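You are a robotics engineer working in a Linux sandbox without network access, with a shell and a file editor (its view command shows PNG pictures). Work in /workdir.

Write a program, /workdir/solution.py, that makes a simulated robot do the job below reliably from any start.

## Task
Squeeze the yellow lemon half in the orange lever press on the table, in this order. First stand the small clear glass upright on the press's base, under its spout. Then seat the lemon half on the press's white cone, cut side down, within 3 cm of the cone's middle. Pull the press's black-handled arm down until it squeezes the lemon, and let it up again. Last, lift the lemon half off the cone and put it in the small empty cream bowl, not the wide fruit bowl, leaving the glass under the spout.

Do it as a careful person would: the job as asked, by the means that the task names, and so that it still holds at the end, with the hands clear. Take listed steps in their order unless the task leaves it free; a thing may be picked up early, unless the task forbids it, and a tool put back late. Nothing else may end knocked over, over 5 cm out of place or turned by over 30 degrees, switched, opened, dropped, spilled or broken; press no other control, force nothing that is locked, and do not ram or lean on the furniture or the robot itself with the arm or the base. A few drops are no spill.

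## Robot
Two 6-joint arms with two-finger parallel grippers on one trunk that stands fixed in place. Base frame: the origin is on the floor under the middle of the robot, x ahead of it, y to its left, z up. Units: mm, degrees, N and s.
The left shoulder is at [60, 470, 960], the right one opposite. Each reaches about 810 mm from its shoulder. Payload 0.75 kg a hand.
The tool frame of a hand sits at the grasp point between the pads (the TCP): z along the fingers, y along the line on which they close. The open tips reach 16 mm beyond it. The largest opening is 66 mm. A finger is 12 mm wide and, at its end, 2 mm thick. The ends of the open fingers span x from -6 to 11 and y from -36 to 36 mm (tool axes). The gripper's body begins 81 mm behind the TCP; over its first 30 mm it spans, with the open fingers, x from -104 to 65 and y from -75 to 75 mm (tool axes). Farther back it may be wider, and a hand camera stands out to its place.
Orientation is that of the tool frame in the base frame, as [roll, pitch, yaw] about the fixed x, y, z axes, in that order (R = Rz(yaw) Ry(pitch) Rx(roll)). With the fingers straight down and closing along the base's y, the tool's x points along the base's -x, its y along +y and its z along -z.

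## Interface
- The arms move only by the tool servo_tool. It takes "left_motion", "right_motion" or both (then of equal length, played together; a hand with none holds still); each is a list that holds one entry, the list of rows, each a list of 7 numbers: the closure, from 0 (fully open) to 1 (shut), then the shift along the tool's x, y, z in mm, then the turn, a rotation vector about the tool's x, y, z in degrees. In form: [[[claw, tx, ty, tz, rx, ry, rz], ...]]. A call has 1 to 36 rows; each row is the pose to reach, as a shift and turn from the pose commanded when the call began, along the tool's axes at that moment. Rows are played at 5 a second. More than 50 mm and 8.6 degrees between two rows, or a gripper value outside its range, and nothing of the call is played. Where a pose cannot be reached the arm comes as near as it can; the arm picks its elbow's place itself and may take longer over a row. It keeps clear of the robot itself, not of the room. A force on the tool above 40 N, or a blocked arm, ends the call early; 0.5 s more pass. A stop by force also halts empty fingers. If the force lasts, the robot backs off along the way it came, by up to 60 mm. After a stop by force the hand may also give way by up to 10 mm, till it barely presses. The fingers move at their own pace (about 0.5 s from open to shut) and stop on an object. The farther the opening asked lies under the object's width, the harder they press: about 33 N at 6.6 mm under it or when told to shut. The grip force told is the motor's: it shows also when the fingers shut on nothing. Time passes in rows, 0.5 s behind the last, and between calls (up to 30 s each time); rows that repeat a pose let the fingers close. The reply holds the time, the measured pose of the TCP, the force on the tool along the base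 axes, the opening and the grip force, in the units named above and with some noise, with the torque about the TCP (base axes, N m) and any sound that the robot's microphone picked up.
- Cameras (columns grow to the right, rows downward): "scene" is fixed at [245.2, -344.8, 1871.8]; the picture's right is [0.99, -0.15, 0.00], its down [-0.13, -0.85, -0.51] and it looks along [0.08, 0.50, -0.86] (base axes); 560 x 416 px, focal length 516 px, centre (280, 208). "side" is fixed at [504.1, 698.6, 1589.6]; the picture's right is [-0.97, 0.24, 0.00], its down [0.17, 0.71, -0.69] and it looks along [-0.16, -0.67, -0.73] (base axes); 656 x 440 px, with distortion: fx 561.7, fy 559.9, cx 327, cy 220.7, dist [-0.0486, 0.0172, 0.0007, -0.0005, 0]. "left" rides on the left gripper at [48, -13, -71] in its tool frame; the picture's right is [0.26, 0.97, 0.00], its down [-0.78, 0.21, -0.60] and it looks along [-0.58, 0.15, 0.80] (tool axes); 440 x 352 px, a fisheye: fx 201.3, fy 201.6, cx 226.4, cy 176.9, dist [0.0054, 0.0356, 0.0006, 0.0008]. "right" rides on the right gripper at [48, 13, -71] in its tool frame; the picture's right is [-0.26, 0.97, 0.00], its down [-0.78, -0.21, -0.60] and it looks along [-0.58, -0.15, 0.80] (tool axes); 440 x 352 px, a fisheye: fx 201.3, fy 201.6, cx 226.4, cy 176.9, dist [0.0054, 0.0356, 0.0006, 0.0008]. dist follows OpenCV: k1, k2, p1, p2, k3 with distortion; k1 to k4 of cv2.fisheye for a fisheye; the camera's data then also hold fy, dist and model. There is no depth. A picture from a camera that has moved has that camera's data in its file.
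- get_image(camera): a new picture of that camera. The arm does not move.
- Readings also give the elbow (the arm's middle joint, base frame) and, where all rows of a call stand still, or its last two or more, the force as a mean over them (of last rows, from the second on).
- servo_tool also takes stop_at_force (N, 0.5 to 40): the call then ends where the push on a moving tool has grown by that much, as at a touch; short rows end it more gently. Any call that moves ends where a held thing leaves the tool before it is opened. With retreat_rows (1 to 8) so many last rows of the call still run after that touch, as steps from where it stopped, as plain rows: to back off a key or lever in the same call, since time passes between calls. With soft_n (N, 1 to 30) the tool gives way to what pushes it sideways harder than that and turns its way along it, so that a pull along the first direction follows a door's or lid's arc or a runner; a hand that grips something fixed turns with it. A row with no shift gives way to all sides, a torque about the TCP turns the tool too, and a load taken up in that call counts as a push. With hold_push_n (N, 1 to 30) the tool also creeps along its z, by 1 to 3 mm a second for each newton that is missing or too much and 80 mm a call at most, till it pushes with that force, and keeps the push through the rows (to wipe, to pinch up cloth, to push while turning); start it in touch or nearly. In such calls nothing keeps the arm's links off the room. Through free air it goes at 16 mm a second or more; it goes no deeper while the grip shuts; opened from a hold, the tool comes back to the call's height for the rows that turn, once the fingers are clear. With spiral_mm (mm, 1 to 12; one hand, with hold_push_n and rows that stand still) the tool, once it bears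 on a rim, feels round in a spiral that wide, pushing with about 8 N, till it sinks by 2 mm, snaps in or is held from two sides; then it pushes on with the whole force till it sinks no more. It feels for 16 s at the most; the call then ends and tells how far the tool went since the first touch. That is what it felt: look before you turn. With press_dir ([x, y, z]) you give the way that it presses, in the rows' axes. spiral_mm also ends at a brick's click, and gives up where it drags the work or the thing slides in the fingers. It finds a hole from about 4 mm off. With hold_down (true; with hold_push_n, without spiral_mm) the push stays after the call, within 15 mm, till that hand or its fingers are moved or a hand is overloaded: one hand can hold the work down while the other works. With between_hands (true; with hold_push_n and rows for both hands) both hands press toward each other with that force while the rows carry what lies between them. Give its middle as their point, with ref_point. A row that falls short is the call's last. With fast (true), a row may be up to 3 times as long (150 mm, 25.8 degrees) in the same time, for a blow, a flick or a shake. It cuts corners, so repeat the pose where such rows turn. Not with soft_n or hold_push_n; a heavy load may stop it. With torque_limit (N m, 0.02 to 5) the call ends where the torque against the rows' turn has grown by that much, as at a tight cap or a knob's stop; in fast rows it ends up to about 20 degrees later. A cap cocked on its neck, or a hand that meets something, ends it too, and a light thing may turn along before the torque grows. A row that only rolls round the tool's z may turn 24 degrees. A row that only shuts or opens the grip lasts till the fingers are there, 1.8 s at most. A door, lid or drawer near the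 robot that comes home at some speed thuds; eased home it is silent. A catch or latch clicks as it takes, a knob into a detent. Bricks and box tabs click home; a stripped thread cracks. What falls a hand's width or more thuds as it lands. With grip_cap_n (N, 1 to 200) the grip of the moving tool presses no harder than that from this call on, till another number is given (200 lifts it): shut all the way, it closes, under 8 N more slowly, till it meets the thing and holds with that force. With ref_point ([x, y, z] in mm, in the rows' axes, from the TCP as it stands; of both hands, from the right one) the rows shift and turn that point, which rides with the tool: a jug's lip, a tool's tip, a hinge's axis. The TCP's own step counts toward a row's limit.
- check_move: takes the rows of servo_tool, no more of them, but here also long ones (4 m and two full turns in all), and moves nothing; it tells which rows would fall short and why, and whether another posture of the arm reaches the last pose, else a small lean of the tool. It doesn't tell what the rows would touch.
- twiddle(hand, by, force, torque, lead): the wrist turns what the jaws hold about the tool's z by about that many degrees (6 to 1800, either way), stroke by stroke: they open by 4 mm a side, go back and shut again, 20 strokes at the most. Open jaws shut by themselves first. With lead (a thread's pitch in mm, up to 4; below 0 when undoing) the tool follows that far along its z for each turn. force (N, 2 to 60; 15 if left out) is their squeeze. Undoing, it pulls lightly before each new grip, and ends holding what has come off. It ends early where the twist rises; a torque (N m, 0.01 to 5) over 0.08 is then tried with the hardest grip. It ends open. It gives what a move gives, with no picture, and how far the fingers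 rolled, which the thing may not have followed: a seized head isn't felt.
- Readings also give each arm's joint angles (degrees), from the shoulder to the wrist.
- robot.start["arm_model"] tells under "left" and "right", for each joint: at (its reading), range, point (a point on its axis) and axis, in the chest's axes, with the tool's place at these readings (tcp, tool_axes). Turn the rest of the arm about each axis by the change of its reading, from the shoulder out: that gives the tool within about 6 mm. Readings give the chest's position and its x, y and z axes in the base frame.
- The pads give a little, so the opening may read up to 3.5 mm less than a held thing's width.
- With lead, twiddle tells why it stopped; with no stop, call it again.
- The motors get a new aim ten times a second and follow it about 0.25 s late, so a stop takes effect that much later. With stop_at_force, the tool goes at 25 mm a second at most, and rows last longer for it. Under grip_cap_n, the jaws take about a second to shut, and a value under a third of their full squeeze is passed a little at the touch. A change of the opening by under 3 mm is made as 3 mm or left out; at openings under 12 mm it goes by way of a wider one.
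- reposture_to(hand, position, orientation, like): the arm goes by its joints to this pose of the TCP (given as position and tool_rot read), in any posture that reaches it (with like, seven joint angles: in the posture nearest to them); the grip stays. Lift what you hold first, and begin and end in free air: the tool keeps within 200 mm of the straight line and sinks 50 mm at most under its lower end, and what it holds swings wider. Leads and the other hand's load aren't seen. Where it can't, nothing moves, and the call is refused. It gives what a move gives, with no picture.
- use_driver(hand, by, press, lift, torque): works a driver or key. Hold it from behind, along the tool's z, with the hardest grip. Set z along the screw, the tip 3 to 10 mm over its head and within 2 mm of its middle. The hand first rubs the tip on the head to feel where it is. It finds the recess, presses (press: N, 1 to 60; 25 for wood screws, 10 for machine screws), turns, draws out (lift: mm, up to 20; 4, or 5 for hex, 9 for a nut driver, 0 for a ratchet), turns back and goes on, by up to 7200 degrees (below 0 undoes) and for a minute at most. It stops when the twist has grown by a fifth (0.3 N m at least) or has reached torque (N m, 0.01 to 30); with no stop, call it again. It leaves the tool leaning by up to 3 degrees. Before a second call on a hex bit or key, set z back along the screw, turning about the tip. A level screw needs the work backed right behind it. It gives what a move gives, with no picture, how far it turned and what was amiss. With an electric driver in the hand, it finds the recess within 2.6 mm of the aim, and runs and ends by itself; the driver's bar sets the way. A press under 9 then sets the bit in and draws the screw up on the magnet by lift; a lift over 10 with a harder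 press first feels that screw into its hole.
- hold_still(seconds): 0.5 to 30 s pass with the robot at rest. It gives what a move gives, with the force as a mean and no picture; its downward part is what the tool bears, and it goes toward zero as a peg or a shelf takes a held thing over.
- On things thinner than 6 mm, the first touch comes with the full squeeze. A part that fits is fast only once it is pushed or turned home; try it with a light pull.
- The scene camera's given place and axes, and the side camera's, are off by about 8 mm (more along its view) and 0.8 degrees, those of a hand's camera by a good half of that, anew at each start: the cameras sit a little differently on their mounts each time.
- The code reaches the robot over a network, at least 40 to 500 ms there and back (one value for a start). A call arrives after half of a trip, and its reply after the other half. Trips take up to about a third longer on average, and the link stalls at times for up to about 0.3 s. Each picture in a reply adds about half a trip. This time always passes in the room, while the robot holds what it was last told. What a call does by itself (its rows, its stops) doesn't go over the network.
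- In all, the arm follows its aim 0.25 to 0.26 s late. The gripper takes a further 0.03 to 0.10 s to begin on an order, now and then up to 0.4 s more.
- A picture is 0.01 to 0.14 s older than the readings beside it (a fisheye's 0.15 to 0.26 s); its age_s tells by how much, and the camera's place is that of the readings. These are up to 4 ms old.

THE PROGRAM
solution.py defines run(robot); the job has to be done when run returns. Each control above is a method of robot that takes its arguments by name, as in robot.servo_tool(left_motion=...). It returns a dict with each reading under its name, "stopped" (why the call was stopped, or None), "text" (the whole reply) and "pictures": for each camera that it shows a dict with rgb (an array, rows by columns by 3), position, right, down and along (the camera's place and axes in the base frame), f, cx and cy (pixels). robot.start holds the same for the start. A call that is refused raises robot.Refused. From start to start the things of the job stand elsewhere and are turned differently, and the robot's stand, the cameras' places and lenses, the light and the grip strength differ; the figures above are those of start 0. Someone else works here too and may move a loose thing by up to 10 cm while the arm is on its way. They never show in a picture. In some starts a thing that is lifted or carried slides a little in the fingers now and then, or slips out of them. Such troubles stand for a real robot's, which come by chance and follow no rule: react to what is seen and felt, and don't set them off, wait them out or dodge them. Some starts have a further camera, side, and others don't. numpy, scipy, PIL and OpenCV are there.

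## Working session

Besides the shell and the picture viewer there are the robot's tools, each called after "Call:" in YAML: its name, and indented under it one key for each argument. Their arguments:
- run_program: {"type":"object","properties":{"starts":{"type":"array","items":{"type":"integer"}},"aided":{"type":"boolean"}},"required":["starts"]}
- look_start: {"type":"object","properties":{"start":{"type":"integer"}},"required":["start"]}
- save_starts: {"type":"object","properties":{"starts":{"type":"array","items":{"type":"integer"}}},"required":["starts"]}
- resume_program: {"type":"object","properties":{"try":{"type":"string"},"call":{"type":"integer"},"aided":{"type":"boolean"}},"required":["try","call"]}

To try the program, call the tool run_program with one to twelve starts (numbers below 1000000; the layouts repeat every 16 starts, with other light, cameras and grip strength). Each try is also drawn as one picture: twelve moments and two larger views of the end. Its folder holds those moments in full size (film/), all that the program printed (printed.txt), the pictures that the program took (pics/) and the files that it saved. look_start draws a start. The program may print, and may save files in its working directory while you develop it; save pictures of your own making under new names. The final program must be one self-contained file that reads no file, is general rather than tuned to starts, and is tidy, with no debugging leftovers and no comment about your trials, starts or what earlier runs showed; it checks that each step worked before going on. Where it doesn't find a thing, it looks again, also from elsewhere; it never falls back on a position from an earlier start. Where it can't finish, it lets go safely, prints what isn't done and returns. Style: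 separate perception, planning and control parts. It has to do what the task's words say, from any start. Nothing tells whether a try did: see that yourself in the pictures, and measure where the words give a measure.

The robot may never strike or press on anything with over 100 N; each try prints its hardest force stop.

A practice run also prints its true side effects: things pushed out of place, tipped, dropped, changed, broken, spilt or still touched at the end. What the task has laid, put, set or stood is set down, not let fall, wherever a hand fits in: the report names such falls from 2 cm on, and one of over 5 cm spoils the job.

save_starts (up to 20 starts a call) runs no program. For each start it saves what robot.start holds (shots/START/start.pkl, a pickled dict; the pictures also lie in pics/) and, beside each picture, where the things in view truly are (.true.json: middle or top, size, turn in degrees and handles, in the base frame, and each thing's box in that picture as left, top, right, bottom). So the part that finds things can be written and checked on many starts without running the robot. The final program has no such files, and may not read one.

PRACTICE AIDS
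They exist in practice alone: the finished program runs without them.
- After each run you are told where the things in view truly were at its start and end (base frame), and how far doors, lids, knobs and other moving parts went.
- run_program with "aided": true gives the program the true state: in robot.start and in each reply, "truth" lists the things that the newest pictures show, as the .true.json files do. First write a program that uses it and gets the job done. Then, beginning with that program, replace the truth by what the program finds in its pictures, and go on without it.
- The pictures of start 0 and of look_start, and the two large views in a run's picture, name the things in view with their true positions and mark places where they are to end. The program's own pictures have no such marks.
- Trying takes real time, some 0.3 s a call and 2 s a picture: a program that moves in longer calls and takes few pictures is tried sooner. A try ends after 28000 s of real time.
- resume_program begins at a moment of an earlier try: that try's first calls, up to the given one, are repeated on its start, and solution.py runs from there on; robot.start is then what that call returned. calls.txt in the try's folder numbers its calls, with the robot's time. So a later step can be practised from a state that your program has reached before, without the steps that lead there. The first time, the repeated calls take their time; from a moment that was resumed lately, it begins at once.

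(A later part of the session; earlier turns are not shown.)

```bash
cd /workdir; sed -n 250,606p src/h_job.py
```

```text
    def take_lemon(self, arm, planner):
        layout = self.layout
        plan = self._come_near(arm, "lemon", planner, lemon_pick_way)
        if layout.on_press(layout.lemon) and not layout.lemon.overturned:
            self._straddle_lemon(arm, plan)
        else:
            arm.move(plan.way[-1], step=7, touching=True)
        arm.grip(20)
        if 40 < arm.opening < DEEP_GRIP and not (layout.on_press(layout.lemon) or layout.lemon.overturned):
            arm.open_to(FULL_OPENING)
            arm.nod(-5)
            arm.grip(20)
        if not 46 < arm.opening < 63:
            arm.open_to(FULL_OPENING)
            arm.move(*plan.way[-2::-1], step=12)
            raise Lost("lemon")
        arm.lemon = arm.pose.inverse().then(layout.lemon)
        arm.move(backed(arm.pose, 0, 14), backed(arm.pose, 10, 30), step=7)
        self.check_lemon(arm)

    def _straddle_lemon(self, arm, plan):
        """Brings the fingers down on both sides of the lemon on the press, where a brush would topple it."""
        for _ in range(5):
            arm.ease_to(lemon_pick_way(plan.grasp, self.layout.lemon, plan.azimuth)[-2])
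            if not self.lookout.confirm(arm, "lemon"):
                raise Lost("lemon")
            miss = plan.grasp.at(self.layout.lemon, plan.azimuth).position - arm.pose.position
            if abs(miss @ arm.pose.axes[:, 1]) < 0.9 and abs(miss @ forward_of(arm.pose)) < 2.5:
                break
        arm.nod(miss[2])

    def check_lemon(self, arm):
        """Makes sure that the hand still holds the lemon, and sees how it lies in the fingers."""
        if arm.opening < 40:
            raise Lost("lemon")
        view = arm.look(self.layout)
        held = [view.tool.then(arm.lemon)]
        seen = view.lemon_pose(held) or view.lemon_pose(held, 7.0, 15.0, agreement=(20, 0.5))
        if seen is not None:
            arm.lemon = view.tool.inverse().then(seen)
        return view, seen

    def seat_lemon(self, arm, plan):
        """Sets the held lemon on the cone and lets go."""
        arm.travel(plan.way[0], self.layout)
        if not self.check_lemon(arm)[0].sees_press:
            self.lookout.overlook(arm)
            arm.travel(plan.way[0], self.layout)
        arm.move(self._level_over(arm, plan, self.layout.cone.position + 14 * UP), step=12)
        self._balance_lemon(arm, plan)
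        arm.relax()
        arm.open_to(FULL_OPENING)
        self.layout.lemon = self.layout.cone
        arm.nod(16)
        arm.move(backed(arm.pose, 70, 30), step=12)

    @staticmethod
    def _level_over(arm, plan, place):
        """The tool's pose that holds the lemon level with its cut face at place.

        Only the grasp that was planned for is known to keep the gripper off the lever.
        """
        if Grasp.holding(arm.lemon).differs_from(plan.grasp):
            raise Trouble("the lemon has slid in the fingers")
        lemon = arm.pose.then(arm.lemon)
        return Pose(place, turn_onto(lemon.axes[:, 2]).T @ lemon.axes).then(arm.lemon.inverse())

    def _balance_lemon(self, arm, plan):
        """The cone's top is a few millimetres wide, so the lemon has to touch it level and right over its middle."""
        touching = False
        for attempt in range(22):
            view, lemon = self.check_lemon(arm)
            cone = view.cone_top()
            if lemon is None or cone is None:
                arm.ease_to(self._level_over(arm, plan, self.layout.cone.position + 8 * UP))
                touching = False
                continue
            miss = np.linalg.norm((lemon.outward(LEMON_MIDDLE) - cone)[:2])
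            gap = (lemon.position - cone) @ lemon.axes[:, 2]
            slack = 1 + attempt / 20 + 0.5 * touching
            if miss > 0.6 * slack or lemon.lean > 1.2 * slack or gap > 7:
                arm.ease_to(self._level_over(arm, plan, cone + 3 * UP))
                touching = False
            elif touching and gap < 1.2:
                return
            else:
                arm.nod(-max(gap, 0) - 0.8)
                touching = True
        raise Trouble("the lemon could not be centred on the cone")

    def lay_lemon(self, arm, spot=None):
        """Lays the held lemon on a spot of the table or, without one, in the bowl."""
        layout = self.layout
        for _ in range(4):
            goal, grasp = spot or layout.bowl, Grasp.holding(arm.lemon)
            plan = plan_lemon_lay(arm.reach, layout, goal, grasp)
            if plan.merit < 0:
                raise Trouble("the lemon cannot be laid down as it is held", None if spot else "bowl")
            arm.travel(plan.way[0], layout)
            self.check_lemon(arm)
            moved = spot is None and self.lookout.see(arm, "bowl").distance(goal) > 24
            if moved or Grasp.holding(arm.lemon).differs_from(grasp):
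                continue
            way = lemon_lay_way(plan.grasp, spot or layout.bowl, plan.azimuth, spot is None)
            arm.move(way[1], step=14)
            if spot is not None or self._still_there(arm, "bowl", way):
                break
        else:
            raise Lost("bowl")
        way = lemon_lay_way(plan.grasp, spot or layout.bowl, plan.azimuth, spot is None)
        arm.move(way[2], step=7, touching=True)
        if spot is not None and Grasp.holding(arm.lemon).from_below:
            arm.grip(4)
            arm.move(*tipping_way(way[2]), step=3, touching=True)
        arm.relax()
        layout.lemon = spot or layout.bowl.shifted(BOWL_FLOOR * UP)
        arm.open_to(FULL_OPENING)
        arm.move(way[1], way[0], step=12)

    def pull_lever(self, arm):
        """Squeezes the seated lemon, and tells whether the lever came to bear on it."""
        layout = self.layout
        self.lookout.make_room(arm)
        plan = plan_lever(arm.reach, layout)
        if plan.merit < 0:
            raise Trouble("the lever is out of reach")
        arm.travel(plan.way[0], layout)
        if not layout.seated(self.lookout.see(arm, "lemon")):
            return False
        try:
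            arm.move(plan.way[1], step=12)
            arm.look(layout)
            arm.grip(15)
            if not 10 < arm.opening < 30:
                raise Trouble("the hand missed the handle")
            return self._stroke(arm, layout.lever(LEVER_REST).inverse().then(arm.pose))
        finally:
            arm.open_to(FULL_OPENING)
            arm.move(arm.pose.drawn_back(65), step=14)

    def _stroke(self, arm, grip):
        """Pulls until the lever stays behind its aim, but briefly: under it the lemon creeps off the cone."""
        def lean():
            x, _, z = self.layout.lever(0).inward(arm.pose.then(grip.inverse()).outward(HANDLE_AT * UP))
            return np.degrees(np.arctan2(-x, z))

        def swing(start, end, step):
            leans = np.linspace(start, end, int(abs(end - start) / step) + 2)[1:]
            arm.follow([arm.reach.joints(self.layout.lever(value).then(grip)) for value in leans], touching=True)
        aim = LEVER_ON_LEMON - 7
        try:
            swing(LEVER_REST, aim, 4.0)
            free_lag = np.clip(aim - lean(), -1, 2)
            while aim - lean() < free_lag + 2.6 and aim < LEVER_ON_LEMON + 14:
                swing(aim, aim + 2, 1.5)
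                aim += 2
            return abs(lean() - LEVER_ON_LEMON) < 8
        finally:
            reached = max(lean(), LEVER_REST + 7)
            swing(reached, reached - 7, 1.2)
            swing(reached - 7, LEVER_REST - 0.5, 4.0)


# ======================================================================================
# Control: the job
# ======================================================================================

class Job:
    """Each step tries once and tells whether it is done; persist repeats it."""

    TRIES = 20
    GOOD_ENOUGH = 0.4
    UNDER_SPOUT = 22.0      # how far the glass's middle may lie from under the spout

    def __init__(self, robot):
        self.robot = robot
        self.left, self.right = self.arms = Arm(robot, "left"), Arm(robot, "right")
        self.lookout = Lookout(robot, self.arms)
        self.layout = self.handling = None
        self.lemon_spot = None      # where the lemon was last laid to be taken better
        self.lost = set()           # the things that have to be searched for

    def look_around(self):
        if self.layout is None:
            self.lookout.find_press()
            self.layout, self.handling = self.lookout.layout, Handling(self.lookout)
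        view = self.lookout.overlook(self.left)
        for name in HandView.SHAPES:
            place = getattr(self.layout, name)
            if place is None:
                raise Lost(name)
            setattr(self.layout, name, view.locate(name, place, 10.0) or place)
        return True

    def stand_glass(self):
        layout = self.layout
        self.handling.carry_glass(*self._route_for_glass())
        return layout.glass.distance(layout.stand) < self.UNDER_SPOUT - 4

    def _route_for_glass(self):
        """Which arm takes the glass, and whether straight to the spout or first to where the left one gets at it."""
        layout, routes = self.layout, []
        stopovers = (spot for spot in spots_by_liking(layout, layout.free_spots)[:12:2]
                     if plan_glass_pick(self.left.reach, replace(layout, glass=spot), layout.stand).merit > 0.5)
        for goal in itertools.chain([layout.stand], itertools.islice(stopovers, 2)):
            for arm in self.arms:
                routes.append((plan_glass_pick(arm.reach, layout, goal).merit, -len(routes), arm, goal))
                if routes[-1][0] > self.GOOD_ENOUGH:
                    return arm, goal
        return max(routes)[2:]

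    def keep_glass_under_spout(self):
        self.lookout.find_again("glass")
        if self.layout.glass.distance(self.layout.stand) > self.UNDER_SPOUT:
            self.persist(self.stand_glass)
        return True

    def seat_lemon(self):
        layout, arm = self.layout, self.left

        def planner():
            return plan_lemon_pick(arm.reach, layout, SEAT_TILTS,
                                   lambda grasp: plan_lemon_seat(arm.reach, layout, grasp).merit)
        shifted = self.lemon_spot is not None and layout.lemon.distance(self.lemon_spot) < 25
        choosy = not (shifted or layout.on_press(layout.lemon))
        if not (self._holders() or layout.lemon.overturned) and planner().merit > (0.5 if choosy else 0.15):
            self.handling.take_lemon(arm, planner)
        well_held = arm.lemon is not None and arm.opening > DEEP_GRIP - 3 and Grasp.holding(arm.lemon).tilt < 68
        plan = plan_lemon_seat(arm.reach, layout, Grasp.holding(arm.lemon)) if well_held else Plan()
        if plan.merit < self.GOOD_ENOUGH:
            self._shift_lemon()
            return False
        self.handling.seat_lemon(arm, plan)
        return layout.seated(self.lookout.see(arm, "lemon"))

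    def _holders(self):
        return [arm for arm in self.arms if arm.lemon is not None]

    def _spot_for(self, arm):
        """Where this hand is to lay the lemon: to turn it over, or else for the left hand to take it well."""
        overturned = self.layout.lemon.overturned if arm.lemon is None else Grasp.holding(arm.lemon).from_below
        return spot_for_righting(arm.reach, self.layout) if overturned else spot_for_lemon(self.left.reach, self.layout)

    def _shift_lemon(self):
        """Lays the lemon, cut side down, on a free spot."""
        best = -np.inf, None, None
        for arm in self._holders() or self.arms:
            spot = self._spot_for(arm)
            if spot is not None:
                merit = 1.0 if arm.lemon is not None else self._planner_for_laying(arm, spot)().merit
                best = max(best, (merit, arm, spot), key=lambda entry: entry[0])
            if best[0] > 0.6:
                break
        _, arm, spot = best
        if spot is None:
            raise Trouble("there is no free spot for the lemon", "lemon")
        if arm.lemon is None:
            self.handling.take_lemon(arm, self._planner_for_laying(arm, spot))
        self.lemon_spot = None if Grasp.holding(arm.lemon).from_below else spot
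        self.handling.lay_lemon(arm, spot)
        self.lookout.see(arm, "lemon")

    def _planner_for_laying(self, arm, spot=None):
        layout = self.layout
        tilts = FLIP_TILTS if layout.lemon.overturned else ANY_TILTS
        return lambda: plan_lemon_pick(arm.reach, layout, tilts, lambda grasp: plan_lemon_lay(
            arm.reach, layout, spot or layout.bowl, grasp).merit)

    def squeeze_lemon(self):
        if not self.layout.seated(self.layout.lemon):
            self.persist(self.seat_lemon)
        self.keep_glass_under_spout()
        squeezed = self.handling.pull_lever(self.left)
        self.layout.lemon = self.left.look(self.layout).lemon_on_press() or self.layout.lemon
        return squeezed

    def bowl_lemon(self):
        layout, arm = self.layout, self.left
        if arm.lemon is None and layout.in_bowl(layout.lemon):
            return True
        if not self._holders() and self._planner_for_laying(arm)().merit > 0.15:
            self.handling.take_lemon(arm, self._planner_for_laying(arm))
        if arm.lemon is None or plan_lemon_lay(arm.reach, layout, layout.bowl, Grasp.holding(arm.lemon)).merit < 0:
            self._shift_lemon()
            return False
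        self.handling.lay_lemon(arm)
        lemons = Survey(arm.look(layout).camera).lemons(BOWL_FLOOR)
        if not any(map(layout.in_bowl, lemons)):
            self.lookout.find_again("lemon")
        return layout.in_bowl(layout.lemon)

    def persist(self, step):
        """Repeats a step until it is done, and searches for whatever gets lost meanwhile."""
        reason = None
        for _ in range(self.TRIES):
            try:
                if reason is not None:
                    self._recover()
                if step():
                    return
                reason = "it did not come off"
            except (Trouble, self.robot.Refused) as trouble:
                reason = str(trouble)
                print(f"{step.__name__}: {reason}")
                self.lost.add(getattr(trouble, "name", None))
        raise Trouble(reason)

    def _free_hands(self):
        """Opens each hand that holds nothing, and notes if the lemon has slipped out of one."""
        for arm in self.arms:
            if arm.lemon is not None:
                arm.grip(20)
                if arm.opening < 40:
                    arm.lemon = None
                    self.lost.add("lemon")
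                else:
                    self.lost.discard("lemon")
            if arm.lemon is None and arm.closure > 0:
                arm.open_to(FULL_OPENING)

    def _recover(self):
        """Frees the hands after a try that failed, and searches for what has been lost."""
        self._free_hands()
        for name in ("press", *HandView.SHAPES):
            if self.layout is not None and (name in self.lost or getattr(self.layout, name) is None):
                self.lookout.find_again(name)
                self.lost.discard(name)

    def finish(self):
        """Lays down whatever is still held, and takes both hands clear."""
        self._free_hands()
        for arm in self.arms:
            if arm.lemon is not None:
                self.handling.lay_lemon(arm, self._spot_for(arm))
            self.lookout.park(arm)


def run(robot):
    job = Job(robot)
    steps = [("find the things", job.look_around),
             ("stand the glass under the spout", job.stand_glass),
             ("seat the lemon half on the cone", job.seat_lemon),
             ("squeeze the lemon half", job.squeeze_lemon),
             ("put the lemon half in the small bowl", job.bowl_lemon),
             ("leave the glass under the spout", job.keep_glass_under_spout)]
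    try:
        while steps:
            job.persist(steps[0][1])
            steps.pop(0)
    except Exception as trouble:        # whatever went wrong, the hands still have to let go
        print(f"Not done: {'; '.join(name for name, _ in steps)} ({trouble}).")
    try:
        if job.layout is not None:
            job.finish()
    except (Trouble, robot.Refused) as trouble:
        print(f"Not done: taking the hands clear ({trouble}).")
```

```bash
cd /workdir; cat src/a_head.py; cat src/c_survey.py
```

```text
"""Squeeze a lemon half in a lever press.

The file has four parts: the shapes of the things, perception, planning and control.
Lengths are in mm and angles in degrees.  The "world" is the base frame, anchored to the press:
whenever a hand's camera sees the press, it tells how far that hand lies from its readings.
"""
import copy
import functools
import itertools
from dataclasses import dataclass, field, replace

import cv2
import numpy as np
from scipy.ndimage import gaussian_filter, gaussian_filter1d, map_coordinates
from scipy.spatial import cKDTree
from scipy.spatial.transform import Rotation

# ======================================================================================
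# Shapes and geometry
# ======================================================================================

TABLE_Z = 745.0
UP = np.array([0.0, 0.0, 1.0])
OVERTURN = np.diag([-1.0, 1.0, -1.0])

# The press in its own frame: the origin is on the table under the cone, x points to the post.
PLATE_FRONT, PLATE_BACK, PLATE_SIDE, PLATE_EDGE, PLATE_TOP = -170.4, 71.0, 68.9, 14.3, 15.5
FUNNEL_RADIUS, FUNNEL_FLOOR, FUNNEL_TOP = 72.0, 152.0, 171.0
DISC_RADIUS, DISC_BOTTOM, DISC_TOP, CONE_TOP = 39.75, 162.6, 167.65, 188.0
BODY_LOW_RADIUS, BODY_HIGH_RADIUS, BAND_RADIUS, BAND_TOP = 59.55, 55.5, 62.6, 149.2
POST_FRONT, POST_BACK, POST_SIDE, POST_TOP = 74.9, 90.0, 15.2, 226.0
STAND = np.array([-117.0, 0.0, PLATE_TOP])
PIVOT = np.array([82.0, 0.0, 231.0])
LEVER_REST, LEVER_ON_LEMON = 17.5, 79.0     # the lever's lean from the vertical
HANDLE_AT, LEVER_LENGTH = 208.0, 241.0
SPOUT_ROOT, SPOUT_TIP = np.array([-65.0, 0.0, 153.0]), np.array([-117.0, 0.0, 143.0])

GLASS_HEIGHT, GLASS_RIM, GLASS_FOOT = 90.5, 32.8, 27.1
GLASS_FLOOR, GLASS_FLOOR_RADIUS = 9.45, 26.9
LEMON_RADIUS, LEMON_HEIGHT, FLESH_RADIUS = 30.6, 36.3, 26.2
RIND_EDGE = 2.85                       # the rind ends this far above what the cut face rests on
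LEMON_SQUASH = 1.2                      # how much narrower it is in the grip
LEMON_MIDDLE = 13.3 * UP                # its centre of mass
BOWL_RADIUS, BOWL_HEIGHT, BOWL_FLOOR = 59.7, 50.7, 7.5
BOWL_WALL = np.array([[0, 7.5], [27, 7.5], [43, 13.5], [51, 24], [55.5, 36], [57.5, 48.5]])   # radius, height

FULL_OPENING = 66.0
TIP_REACH = 16.0


def unit(vector):
    return vector / np.linalg.norm(vector, axis=-1, keepdims=True)


def turn(rotation_vector):
    """Rotation matrix of a rotation vector in degrees."""
    return cv2.Rodrigues(np.radians(np.asarray(rotation_vector, float)))[0]


def turn_vector(matrix):
    return np.degrees(cv2.Rodrigues(matrix)[0].ravel())


def turn_onto(direction):
    """The shortest rotation that takes UP to direction; if that points down, after a half turn about y."""
    if direction[2] < 0:
        return turn_onto(-direction) @ OVERTURN
    axis = np.cross(UP, direction)
    return turn(axis * np.degrees(np.arctan2(np.linalg.norm(axis), direction[2])) / (np.linalg.norm(axis) + 1e-12))


def heading(azimuth):
    return np.array([np.cos(np.radians(azimuth)), np.sin(np.radians(azimuth)), 0.0])


def azimuth_of(vector):
    return np.degrees(np.arctan2(vector[1], vector[0]))


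@dataclass
class Pose:
    position: np.ndarray
    axes: np.ndarray = field(default_factory=lambda: np.eye(3))

    def outward(self, points):
        """From this frame to its parent."""
        return np.asarray(points, float) @ self.axes.T + self.position

    def inward(self, points):
        return (np.asarray(points, float) - self.position) @ self.axes

    def then(self, other):
        return Pose(self.outward(other.position), self.axes @ other.axes)

    def inverse(self):
        return Pose(-self.position @ self.axes, self.axes.T)

    def shifted(self, shift):
        return Pose(self.position + shift, self.axes)

    def nudged(self, nudge):
        """Shifted by nudge[:3] and turned about its own origin by nudge[3:], in parent axes."""
        return Pose(self.position + nudge[:3], turn(nudge[3:6]) @ self.axes)

    def drawn_back(self, distance):
        return self.shifted(-distance * self.axes[:, 2])

    def distance(self, other):
        return np.linalg.norm(self.position - other.position)

    @property
    def lean(self):
        """The angle between this frame's z and the vertical."""
        return np.degrees(np.arccos(np.clip(self.axes[2, 2], -1, 1)))

    @property
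    def overturned(self):
        return self.axes[2, 2] < 0

    def nudge_to(self, other):
        return np.r_[other.position - self.position, turn_vector(other.axes @ self.axes.T)]

    def steps_to(self, other, shift, swing):
        """The way to other, counted in steps of that shift or that swing, whichever are more."""
        nudge = self.nudge_to(other)
        return max(np.linalg.norm(nudge[:3]) / shift, np.linalg.norm(nudge[3:]) / swing)


class Kinematics:
    """Joint angles: waist, rise of the upper arm, bend of the elbow, and roll, pitch and twist of the wrist."""

    LOW = np.array([-150.0, 11.0, 20.0, -166.0, 12.0, -168.0])
    HIGH = np.array([150.0, 160.0, 150.0, 166.0, 120.0, 168.0])
    MARGIN_WEIGHTS = np.array([1.0, 2.0, 0.7, 0.7, 1.0, 0.7])
    TOOL_IN_HAND = np.array([[0.0, 0.0, 1.0], [0.0, 1.0, 0.0], [-1.0, 0.0, 0.0]])

    def __init__(self, model, chest):
        points = np.array(model["point"], float)
        self.shoulder = points[1] + chest
        self.upper = np.linalg.norm(points[3] - points[1])
        self.fore = np.linalg.norm(points[5] - points[3])
        self.hand = np.linalg.norm(model["tcp"] - points[5])

    @staticmethod
    def _forearm_axes(joints):
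        return turn([0, 0, joints[0]]) @ turn([0, joints[2] - joints[1], 0])

    def elbow(self, joints):
        rise = np.radians(joints[1])
        return self.shoulder + self.upper * (np.cos(rise) * heading(joints[0]) + np.sin(rise) * UP)

    def pose(self, joints):
        forearm = self._forearm_axes(joints)
        hand = forearm @ turn([joints[3], 0, 0]) @ turn([0, joints[4], 0]) @ turn([joints[5], 0, 0])
        return Pose(self.elbow(joints) + self.fore * forearm[:, 0] + self.hand * hand[:, 0], hand @ self.TOOL_IN_HAND)

    def joints(self, pose):
        """The posture with the elbow up and the wrist pitched forward; stretched out if pose is too far."""
        reach = pose.position - self.hand * pose.axes[:, 2] - self.shoulder
        cosine = (reach @ reach - self.upper ** 2 - self.fore ** 2) / (2 * self.upper * self.fore)
        bend = np.arccos(np.clip(cosine, -1, 1))
        rise = (np.arctan2(reach[2], np.hypot(reach[0], reach[1]))
                + np.arctan2(self.fore * np.sin(bend), self.upper + self.fore * np.cos(bend)))
        arm = [azimuth_of(reach), np.degrees(rise), np.degrees(bend)]
        wrist = self._forearm_axes(arm).T @ pose.axes @ self.TOOL_IN_HAND.T
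        return np.r_[arm, np.degrees([np.arctan2(wrist[1, 0], -wrist[2, 0]), np.arccos(np.clip(wrist[0, 0], -1, 1)),
                                      np.arctan2(wrist[0, 1], wrist[0, 2])])]

    def margin(self, path):
        """How far a path of postures stays from the limits; below zero it cannot be followed."""
        path = np.atleast_2d(path)
        if len(path) > 1 and np.abs(np.diff(path, axis=0)).max() > 90:
            return -1.0
        return np.min(np.minimum(path - self.LOW, self.HIGH - path) * self.MARGIN_WEIGHTS)


# ======================================================================================
# Perception: finding the things in a whole picture
# ======================================================================================

class Survey:
    """Searches one picture for the things, on level grids laid over the robot's reach."""

    CELL = 3.0
    XS, YS = np.arange(150.0, 900.0, CELL), np.arange(-650.0, 850.0, CELL)

    def __init__(self, camera, hidden=None):
        self.camera, self.hidden = camera, hidden
        self.grid = np.stack(np.meshgrid(self.XS, self.YS, indexing="ij"), -1)
        colour, seen = self._level(0.0)
        red, green, blue = np.moveaxis(colour, 2, 0)
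        saturation = (red - blue) / (red + blue + 20)
        warm = seen & (red > 45) & (saturation > 0.33) & (red - green > 0.35 * (red - blue)) & (green > blue)
        count, labels, stats, _ = cv2.connectedComponentsWithStats(self._opened(warm, 9).astype(np.uint8))
        self.table = self.bare = np.zeros(seen.shape, bool)
        self.wood = np.array([140.0, 85.0, 40.0])
        if count > 1:
            areas = stats[1:, cv2.CC_STAT_AREA]
            self.bare = np.isin(labels, 1 + np.flatnonzero(areas > 0.2 * areas.max()))
            self.wood = np.median(colour[self.bare], 0)
            top = self._opened(self.bare & (saturation > 0.75 * np.median(saturation[self.bare])), 15)
            hull = cv2.convexHull(np.argwhere(top if top.any() else self.bare)[:, ::-1].astype(np.int32))
            self.table = cv2.fillConvexPoly(np.zeros(seen.shape, np.uint8), hull, 1).astype(bool)

    def _level(self, height):
        """The picture as it falls on the level plane at height above the table."""
        points = np.concatenate([self.grid, np.full(self.grid.shape[:2] + (1,), TABLE_Z + height)], -1)
        pixels = self.camera.project(points).astype(np.float32)
        seen = self.camera.frames(pixels, 1) & (self.camera.pose.inward(points)[..., 2] > 0)
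        colour = cv2.remap(self.camera.rgb, pixels[..., 0], pixels[..., 1], cv2.INTER_LINEAR)
        return cv2.GaussianBlur(colour, (0, 0), 0.7), seen

    def _kernel(self, outer, inner=0.0):
        reach = int(outer / self.CELL)
        radius = np.hypot(*np.mgrid[-reach:reach + 1, -reach:reach + 1]) * self.CELL
        return ((radius <= outer) & (radius >= inner)).astype(np.uint8)

    def _opened(self, mask, radius):
        return cv2.morphologyEx(mask.astype(np.uint8), cv2.MORPH_OPEN, self._kernel(radius)).astype(bool)

    def _share(self, mask, outer, inner=0.0):
        kernel = self._kernel(outer, inner).astype(np.float32)
        return cv2.filter2D(mask.astype(np.float32), -1, kernel / kernel.sum(), borderType=cv2.BORDER_CONSTANT)

    def _read(self, grid, places):
        cells = np.rint((places[..., :2] - self.grid[0, 0]) / self.CELL).astype(int)
        return grid[tuple(np.clip(cells, 0, np.array(grid.shape) - 1).T)]

    def _peaks(self, merit, least, count=3):
        """Places on or right beside the table where merit peaks, the best first."""
        merit = np.where(self._share(self.table, 30) > 0.15, cv2.GaussianBlur(merit, (0, 0), 1.0), -1.0)
        places = []
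        while len(places) < count and merit.max() > least:
            place = self.grid[np.unravel_index(merit.argmax(), merit.shape)]
            places.append(Pose(np.r_[place, TABLE_Z]))
            merit[np.linalg.norm(self.grid - place, axis=-1) < 45] = -1.0
        return places

    def _pale(self, height):
        colour, seen = self._level(height)
        red, green, blue = np.moveaxis(colour, 2, 0)
        return seen & (green > 0.8 * red) & (blue > 0.45 * red) & (green < 1.12 * red) & (green > 0.9 * self.wood[1])

    def _orange(self, height):
        colour, seen = self._level(height)
        return seen & (colour[..., 0] - colour[..., 1] > 1.45 * (self.wood[0] - self.wood[1]))

    def _fitted(self, shape, pose, spread):
        """The pose of an upright thing, slid and turned until its outline fits the picture."""
        def moved(values):
            return pose.nudged(np.r_[values[:2], 0, 0, 0, values[2]])
        fit = EdgeFitter(lambda values: (self.camera, outline_at(shape, moved(values), self.camera)),
                         spread, self.hidden).solve(guesses=1, tries=400)
        return moved(fit.values), fit

    def press(self):
        """The white cone in its dark funnel, with the orange plate on one side."""
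        pale = self._pale(DISC_TOP)
        bright = self._level(DISC_TOP)[0][..., 2]
        merit = self._share(pale, 36) * np.clip(1 - self._share(bright, 58, 46) / (self._share(bright, 36) + 1), 0, 1)
        plate = self._share(self._orange(PLATE_TOP), 45)
        best = None
        for place in self._peaks(merit, 0.15):
            cover = self._read(plate, place.position + STAND[0] * heading_ring(90))
            yaw = 4.0 * gaussian_filter1d(cover, 2, mode="wrap").argmax()
            for lean in (-12, 0, 12):
                pose, fit = self._fitted(press_outline, Pose(place.position, turn((yaw + lean) * UP)), [5, 5, 8])
                if fit.agrees(35, 0.4) and (best is None or fit.score > best[0]):
                    best = fit.score, pose

    def lemons(self, height=0.0):
        """Round, evenly yellow patches of the lemon's size; height is that of what it lies on."""
        colour, seen = self._level(height + LEMON_HEIGHT / 3)
        red, green, blue = np.moveaxis(colour, 2, 0)
        yellow = seen & (green > 0.76 * red) & (green < 1.12 * red) & (blue < 0.5 * green) & (green > 45)
        merit = self._share(yellow, 27) - self._share(yellow, 54, 42)
        return [place.shifted(height * UP) for place in self._peaks(merit, 0.35)]

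    def bowls(self):
        """Pale discs of the small bowl's size; the fruit bowl is pale beyond that size too."""
        pale = self._pale(BOWL_HEIGHT)
        merit = self._share(pale, 56, 34) - self._share(pale, 82, 68)
        fits = [self._fitted(bowl_outline, place, [6, 6, 0.01]) for place in self._peaks(merit, 0.45)]
        return [Pose(pose.position) for pose, fit in fits if fit.agrees(18, 1.27 - self._read(merit, pose.position))]

    def glasses(self):
        """Places where the wood's colour is veiled in grey over a glass's height, the likeliest first."""
        wood = (self.wood[0] - self.wood[2]) / (self.wood[0] + self.wood[2] + 20)
        inside, around = [], []
        for height, radius in ((5, 22), (45, 26), (85, 30)):
            colour, seen = self._level(height)
            red, green, blue = np.moveaxis(colour, 2, 0)
            saturation = (red - blue) / (red + blue + 20) / wood
            brightness = green / self.wood[1]
            wooden = (red - green > 0.4 * (red - blue)) & (red - green < 0.8 * (red - blue))
            veiled = seen & wooden & (saturation > 0.2) & (brightness > 0.35) & (brightness < 1.45)
            veil = veiled * np.clip((0.9 - saturation) / 0.15, 0, 1)
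            inside.append(self._share(veil, radius))
            around.append(self._share(veil, 70, 52))
        merit = (np.mean(inside, 0) - np.mean(around, 0)) * (self._share(self.table, 40) > 0.8)
        likelihood, found = merit + 0.5 * self._share(self.bare, 100, 60), []
        for place in self._peaks(merit, 0.25, 5):
            pose, fit = self._fitted(glass_outline, place, [5, 5, 0.01])
            found.append((self._read(likelihood, place.position) + fit.share, Pose(pose.position)))
        return [place for _, place in sorted(found, key=lambda entry: -entry[0])[:3]]

    def clutter(self):
        """Places a little above the table where something paler or cooler than its wood shows."""
        colour, seen = self._level(20.0)
        red, green, blue = np.moveaxis(colour, 2, 0)
        weights = cv2.GaussianBlur(self.bare.astype(np.float32), (0, 0), 15) + 0.02
        wood = (cv2.GaussianBlur(colour * self.bare[..., None], (0, 0), 15) + 0.02 * self.wood) / weights[..., None]
        paler = blue > wood[..., 2] + 0.28 * self.wood[0]
        cooler = (red - green < 0.38 * (red - blue)) & (colour.max(2) > 50)
        other = (seen & self.table & (paler | cooler)).astype(np.uint8)
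        other = self._opened(cv2.morphologyEx(other, cv2.MORPH_CLOSE, self._kernel(9)), 9)
        places = self.grid[::3, ::3][other[::3, ::3]]
        return np.c_[places, np.full(len(places), TABLE_Z + 20)]

    def free_spots(self, inset=48.0):
        """Places with a hand's width of bare wood around them, and at least inset from the table's edge."""
        free = (self._share(self.bare, 48) > 0.98) & (self._share(self.table | self.bare, inset) > 0.98)
        return [Pose(np.r_[place, TABLE_Z]) for place in self.grid[::8, ::8][free[::8, ::8]]]

    def candidates(self, name):
        return {"glass": self.glasses, "lemon": self.lemons, "bowl": self.bowls}[name]()
```

```bash
cd /workdir/dev; cat t73.py; echo ------; cat t74.py; echo ------; cat fake.py; echo -----; cat ed.py; cat ../mk.sh; cat sab.py; cat sh.sh
```

```text
from t70 import *
ims=[]
for s in map(int,sys.argv[1:]):
    st,lay,R,sv=full(s); tr=pickle.load(open(f'/tmp/track{s}.pkl','rb'))[0]
    im=np.clip(sv._level(0)[0]*1.3,0,255).astype(np.uint8); im=cv2.resize(im,None,fx=1.5,fy=1.5)
    px=lambda p:(int((p[1]+650)/2),int((p[0]-150)/2))
    for step,p in tr: cv2.circle(im,px(p),int(1+(p[2]-745)/60),(0,255,0) if step=='seat_lemon' else (255,0,255),-1)
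    ims.append(np.ascontiguousarray(im[:270,200:600][::-1,::-1]))
    print(s,[(k,sum(a==k for a,_ in tr),round(max(p[2] for a,p in tr if a==k)-745),round(min(p[0] for a,p in tr if a==k and p[2]>800))) for k in ('seat_lemon','bowl_lemon')])
tile(ims,4,'/workdir/v/m.png')
------
from t70 import *
import itertools
st,lay,R=setup(4); r=R['left']; cam0=M.Camera(st['pictures']['left']); mount=r.eye.mount
for gt in (28,40,52):
    g=M.dome_grasp(gt,-4); p=M.plan_lemon_lay(r,lay,lay.bowl,g); print('grasp',gt,'release',p.grasp.tilt,'az',p.azimuth)
    down=p.way[-1]; held=g.tool.inverse()
    for back,side,up in ((45,95,125),(0,0,65),(0,95,125),(-30,70,125),(-30,70,100),(-50,50,110),(-60,0,110),(-30,0,125),(0,60,110)):
        tool=M.backed(down,back,up).shifted(side*M.heading(p.azimuth-90)); cam=cam0.at(tool.then(mount)); o=[]
        for sh in [np.zeros(3)]+list(90*M.heading_ring(8)):
            out=M.outline_at(M.bowl_outline,lay.bowl.shifted(M.turn([0,0,p.azimuth])@sh),cam); pts=tool.inward(out.points)
            vis=out.shown&cam.frames(cam.project(out.points))&~M.behind_fingers(pts,mount.position,57)&~M.behind_lemon(held.inward(pts),held.inward(mount.position))
            o.append(int(vis.sum()))
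        print('  ',back,side,up,o)
------
# ideal dry run of the Job's decisions, with one thing moved
from t13 import *
import copy, traceback, os
from dataclasses import replace
UP=M.UP; RAD=dict(glass=33,lemon=31,bowl=60)
class Robot:
    class Refused(Exception): pass
class World: pass
def dry(s,which,seed,verbose=False):
    st,T,_=setup(s); W=World(); W.T=T; rng=np.random.default_rng(seed); out=[]; W.minc=99; W.where=''; W.moved=None; W.held=None; W.n=0; W.track=[]
    sv=M.Survey(M.Camera(st['pictures']['scene'])); shift=T.press.position-sv.press().position
    lk=M.Lookout(None,[]); lk.layout=T; lk._note_table(sv,shift); clutter=T.clutter.copy(); spots=list(T.free_spots); inner=list(T.inner_spots)
    def free(name,p):
        ring=p+(RAD[name]+3)*M.heading_ring(24)+10*UP
        if not sv._read(sv.table,ring-shift).all(): return False
        if M.Room(T,('table','platform',name)).distances(ring).min()<4: return False
        for o in RAD:
            if o!=name and np.linalg.norm((getattr(T,o).position-p)[:2])<RAD[o]+RAD[name]+6: return False
        return np.linalg.norm(clutter-p[:2],axis=1).min()>RAD[name]
    def tumble(p,lo,hi):
        for k in range(400):
            q=np.r_[p[:2],745.]+rng.uniform(lo,hi+k/3)*M.heading(rng.uniform(0,360))
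            if free('lemon',q): break
        A=M.turn(rng.choice([12,12,24])*M.heading(rng.uniform(0,360)))@M.OVERTURN
        T.lemon=M.Pose(q+35*UP,M.turn_onto(A[:,2])); return q
    def mover(arm,path=None):
        if which=='none': return
        if which.startswith('drop'):
            if W.moved is None and W.held and W.held[0]=='lemon' and W.step==('seat_lemon' if which=='drop' else 'bowl_lemon') and traceback.extract_stack()[-3].name=='travel':
                arm._go(path[rng.integers(len(path))]); p=T.lemon.position.copy(); W.held=None; arm.opening=0; W.moved=(p,tumble(p,0,90)); raise M.Trouble('slip')
            return
        if which.startswith('slide'):
            if W.moved is None and W.held and W.held[0]=='lemon' and W.step==('seat_lemon' if which=='slide' else 'bowl_lemon') and traceback.extract_stack()[-3].name=='travel':
                a=rng.choice([-1,1])*rng.uniform(7,22); W.moved=(np.array([a,0]),np.zeros(2))
                W.held=('lemon',arm,M.Pose(np.array([0,0,10.]),M.turn([0,a,0])).then(M.Pose(np.array([0,0,-10.]))).then(W.held[2])); arm._go(arm.joints)
            return
        if W.moved is not None or which is None or (W.held and W.held[0]==which): return
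        p=getattr(T,which).position
        if np.linalg.norm(arm.pose.position-p)<(215 if which!='lemon' else 175) and W.step==dict(glass='stand_glass',lemon='seat_lemon',bowl='bowl_lemon')[which]:
            for _ in range(200):
                q=p+rng.uniform(50,100)*M.heading(rng.uniform(0,360))
                if free(which,q): setattr(T,which,M.Pose(q)); W.moved=(p.copy(),q); return
            W.moved=(p,p)
    class View:
        sees_press=True
        def __init__(v,arm): v.tool=arm.pose; v.camera=None
        def locate(v,name,place,spread,strict=False): t=getattr(T,name); return t if t.distance(place)<3*spread else None
        def search(v,name,place): t=getattr(T,name); return t if t.distance(place)<150 else None
        def lemon_pose(v,g,*a,**k): return T.lemon
        def lemon_on_press(v): return T.lemon if T.on_press(T.lemon) and not W.held else None
        def cone_top(v): return T.cone.position
    class Sv:
        def __init__(v,*a): v.camera=sv.camera
        def press(v): return T.press
        def candidates(v,name): return [M.Pose(np.r_[getattr(T,name).position[:2],745.])]
        def lemons(v,h): return [T.lemon]
    class Arm(M.Arm):
        def _go(a,j):
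            a.joints=j; a.read=a.aim=a.kinematics.pose(j)
            if W.held and W.held[1] is a: setattr(T,W.held[0],a.pose.then(W.held[2]))
        def follow(a,path,touching=False,**k):
            if a.kinematics.margin(path[-1])<-8: raise M.Trouble('a pose is out of reach')
            who=[f.name for f in traceback.extract_stack()][-4:-1]; W.n+=1
            ign=('table','lemon','cone','bowl','funnel')+(('lever',) if W.step=='squeeze_lemon' else ())+(('glass',) if W.step=='stand_glass' and 'travel' not in who else ())
            c=a.reach.clearances(path,M.Room(T,ign),M.hand_points(a.opening))[0].min()
            if c<W.minc: W.minc=c; W.where=W.step+':'+'.'.join(who)
            if W.held and W.held[0]=='lemon':
                for q in path: W.track.append((W.step,a.reach.pose(q).then(W.held[2]).position))
            a._go(path[-1]); mover(a,path)
        def ease_to(a,p): a._go(a.reach.joints(p))
        def nod(a,r): a._go(a.reach.joints(a.pose.shifted(r*UP)))
        def relax(a): pass
        def open_to(a,o):
            a.closure=1-o/66; a.opening=o; a.lemon=None; a.gripping=False
            if W.held and W.held[1] is a:
                n=W.held[0]; p=getattr(T,n); W.held=None
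                if n=='lemon' and T.on_press(p): T.lemon=T.cone
                elif n=='lemon' and T.in_bowl(p): T.lemon=T.bowl.shifted(7.5*UP)
                elif n=='lemon' and p.lean>84: out.append(f'back{p.lean:.0f}'); tumble(p.position,20,50)
                else: (n=='lemon' and p.lean>45 and out.append(f'righted{p.lean:.0f}')); setattr(T,n,T.supported(p))
        def grip(a,f):
            a.closure=1; a.gripping=True
            if W.held: return
            for n,o,h,r in (('lemon',57,15,25),('glass',7,82,40)):
                if np.linalg.norm(getattr(T,n).outward(h*UP)-a.pose.position)<r: W.held=(n,a,a.pose.inverse().then(getattr(T,n))); a.opening=o; return
            a.opening=19.7 if a.pose.position[2]>1100 else 0
        def look(a,layout): a.eye.fixed_at=a.joints; return View(a)
    def note(self,*a): self.layout.clutter=clutter; self.layout.free_spots=spots; self.layout.inner_spots=inner
    def pr(*a): out.append(' '.join(map(str,a)))
    saved={k:getattr(M,k) for k in ('Arm','Survey')}; sl=(M.Lookout._note_table,M.Lookout._fixed_surveys,M.Handling._stroke,M.Job.persist,M.Job._shift_lemon,M.Handling.carry_glass)
    def persist(j,step):
        old=getattr(W,'step',None); W.step=step.__name__
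        try: sl[3](j,step)
        finally: W.step=old or 'end'
    def shift_lemon(j): out.append('shift'); sl[4](j)
    def carry(h,arm,goal): out.append(f"carry-{arm.side[0]}{'' if goal.position[2]>750 else '-stop'}"); sl[5](h,arm,goal)
    M.Arm=Arm; M.Survey=Sv; M.print=pr; M.Lookout._note_table=note; M.Lookout._fixed_surveys=lambda self:iter([Sv()]); M.Handling._stroke=lambda *a:True
    M.Job.persist=persist; M.Job._shift_lemon=shift_lemon; M.Handling.carry_glass=carry
    rb=Robot(); rb.start=st; t=time.time()
    try: M.run(rb)
    finally:
        for k,v in saved.items(): setattr(M,k,v)
        M.Lookout._note_table,M.Lookout._fixed_surveys,M.Handling._stroke,M.Job.persist,M.Job._shift_lemon,M.Handling.carry_glass=sl
    ok=T.in_bowl(T.lemon) and T.glass.distance(T.stand)<20 and not any('Not done' in o for o in out)
    short=[]; pickle.dump((W.track,T.press.position,T.bowl.position,T.glass.position),open(f'/tmp/track{s}.pkl','wb'))
    for o in out:
        if 'otherwise' in o: continue
        if not short or short[-1]!=o: short.append(o[-45:])
    print('ok  ' if ok else 'FAIL',s,which,seed,W.moved and (W.moved[0][:2],W.moved[1][:2]),f'n{W.n} c{W.minc:.0f}',W.where if W.minc<4 else '',short[:12],f'{time.time()-t:.0f}s',flush=True)
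if __name__=='__main__':
    which=sys.argv[1].split(','); seeds=eval(sys.argv[2])
    for seed in seeds:
        for s in map(int,sys.argv[3:]):
            for w in which: dry(s,w,seed*100+s)
-----
def sub(f, a, b, n=1):
    f = '/workdir/src/' + f
    s = open(f).read(); assert s.count(a) >= 1, (f, a); assert n != 1 or s.count(a) == 1, (f, a, s.count(a)); open(f, 'w').write(s.replace(a, b))
#!/bin/sh
cd /workdir; if [ "$1" = clean ]; then cat src/*.py > solution.py; else cat src/*.py "$@" dev/dbg.py > solution.py; fi; python3 -m py_compile solution.py && python3 -m pyflakes solution.py 2>/dev/null; date
# development only: drops the lemon once during a carry, to practise the recovery
_travel = Arm.travel; _DROPS = []
def _travel2(self, goal, layout):
    if self.lemon is not None and not _DROPS and not self.lemon.overturned is None:
        rng = np.random.default_rng(int(abs(layout.press.position[0] * 1000)) % 100000)
        way = self.reach.free_way(self.joints, goal, *self._room_and_points(layout))
        spots = [s for s in layout.free_spots if Room(layout, ('table', 'lemon')).distances(s.position[None] + 15 * UP)[0] > 55 and np.linalg.norm((s.position - self.kinematics.shoulder)[:2]) < 600]
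        spots.sort(key=lambda s: s.distance(layout.press))
        for k in rng.permutation(min(len(spots), 40)):
            pose = Pose(spots[k].position + 110 * UP, tool_axes(azimuth_of(spots[k].position - self.kinematics.shoulder) + rng.uniform(-30, 30), -70))
            if self.reach.merit([pose], *self._room_and_points(layout)) > 0.7:
                _DROPS.append(1); D('SABOTAGE', pose.position); _travel(self, pose, layout)
                self.closure = 0.3; held = self.lemon; self.closure = 0.0; self._send([self.aim] * 4); self.closure = 1.0; self._send([self.aim] * 4)
                raise Trouble('sabotage')
    _travel(self, goal, layout)
Arm.travel = _travel2
#!/bin/sh
# short log: sh.sh RUN [from-pattern]
cut -c1-${W:-185} /workdir/runs/$1/dbg.txt | sed -n "/${2:-#}/,\$p" | grep -v -E "view press|travel|^END" | sed 's/vs cone f.l.u \[[^]]*\]//; s/ F=\[[^,]*, [^,]*,/ Fz=[/' | awk '/^PLAN/{last=$0; next} {if(last){print last; last=""} print}'
```

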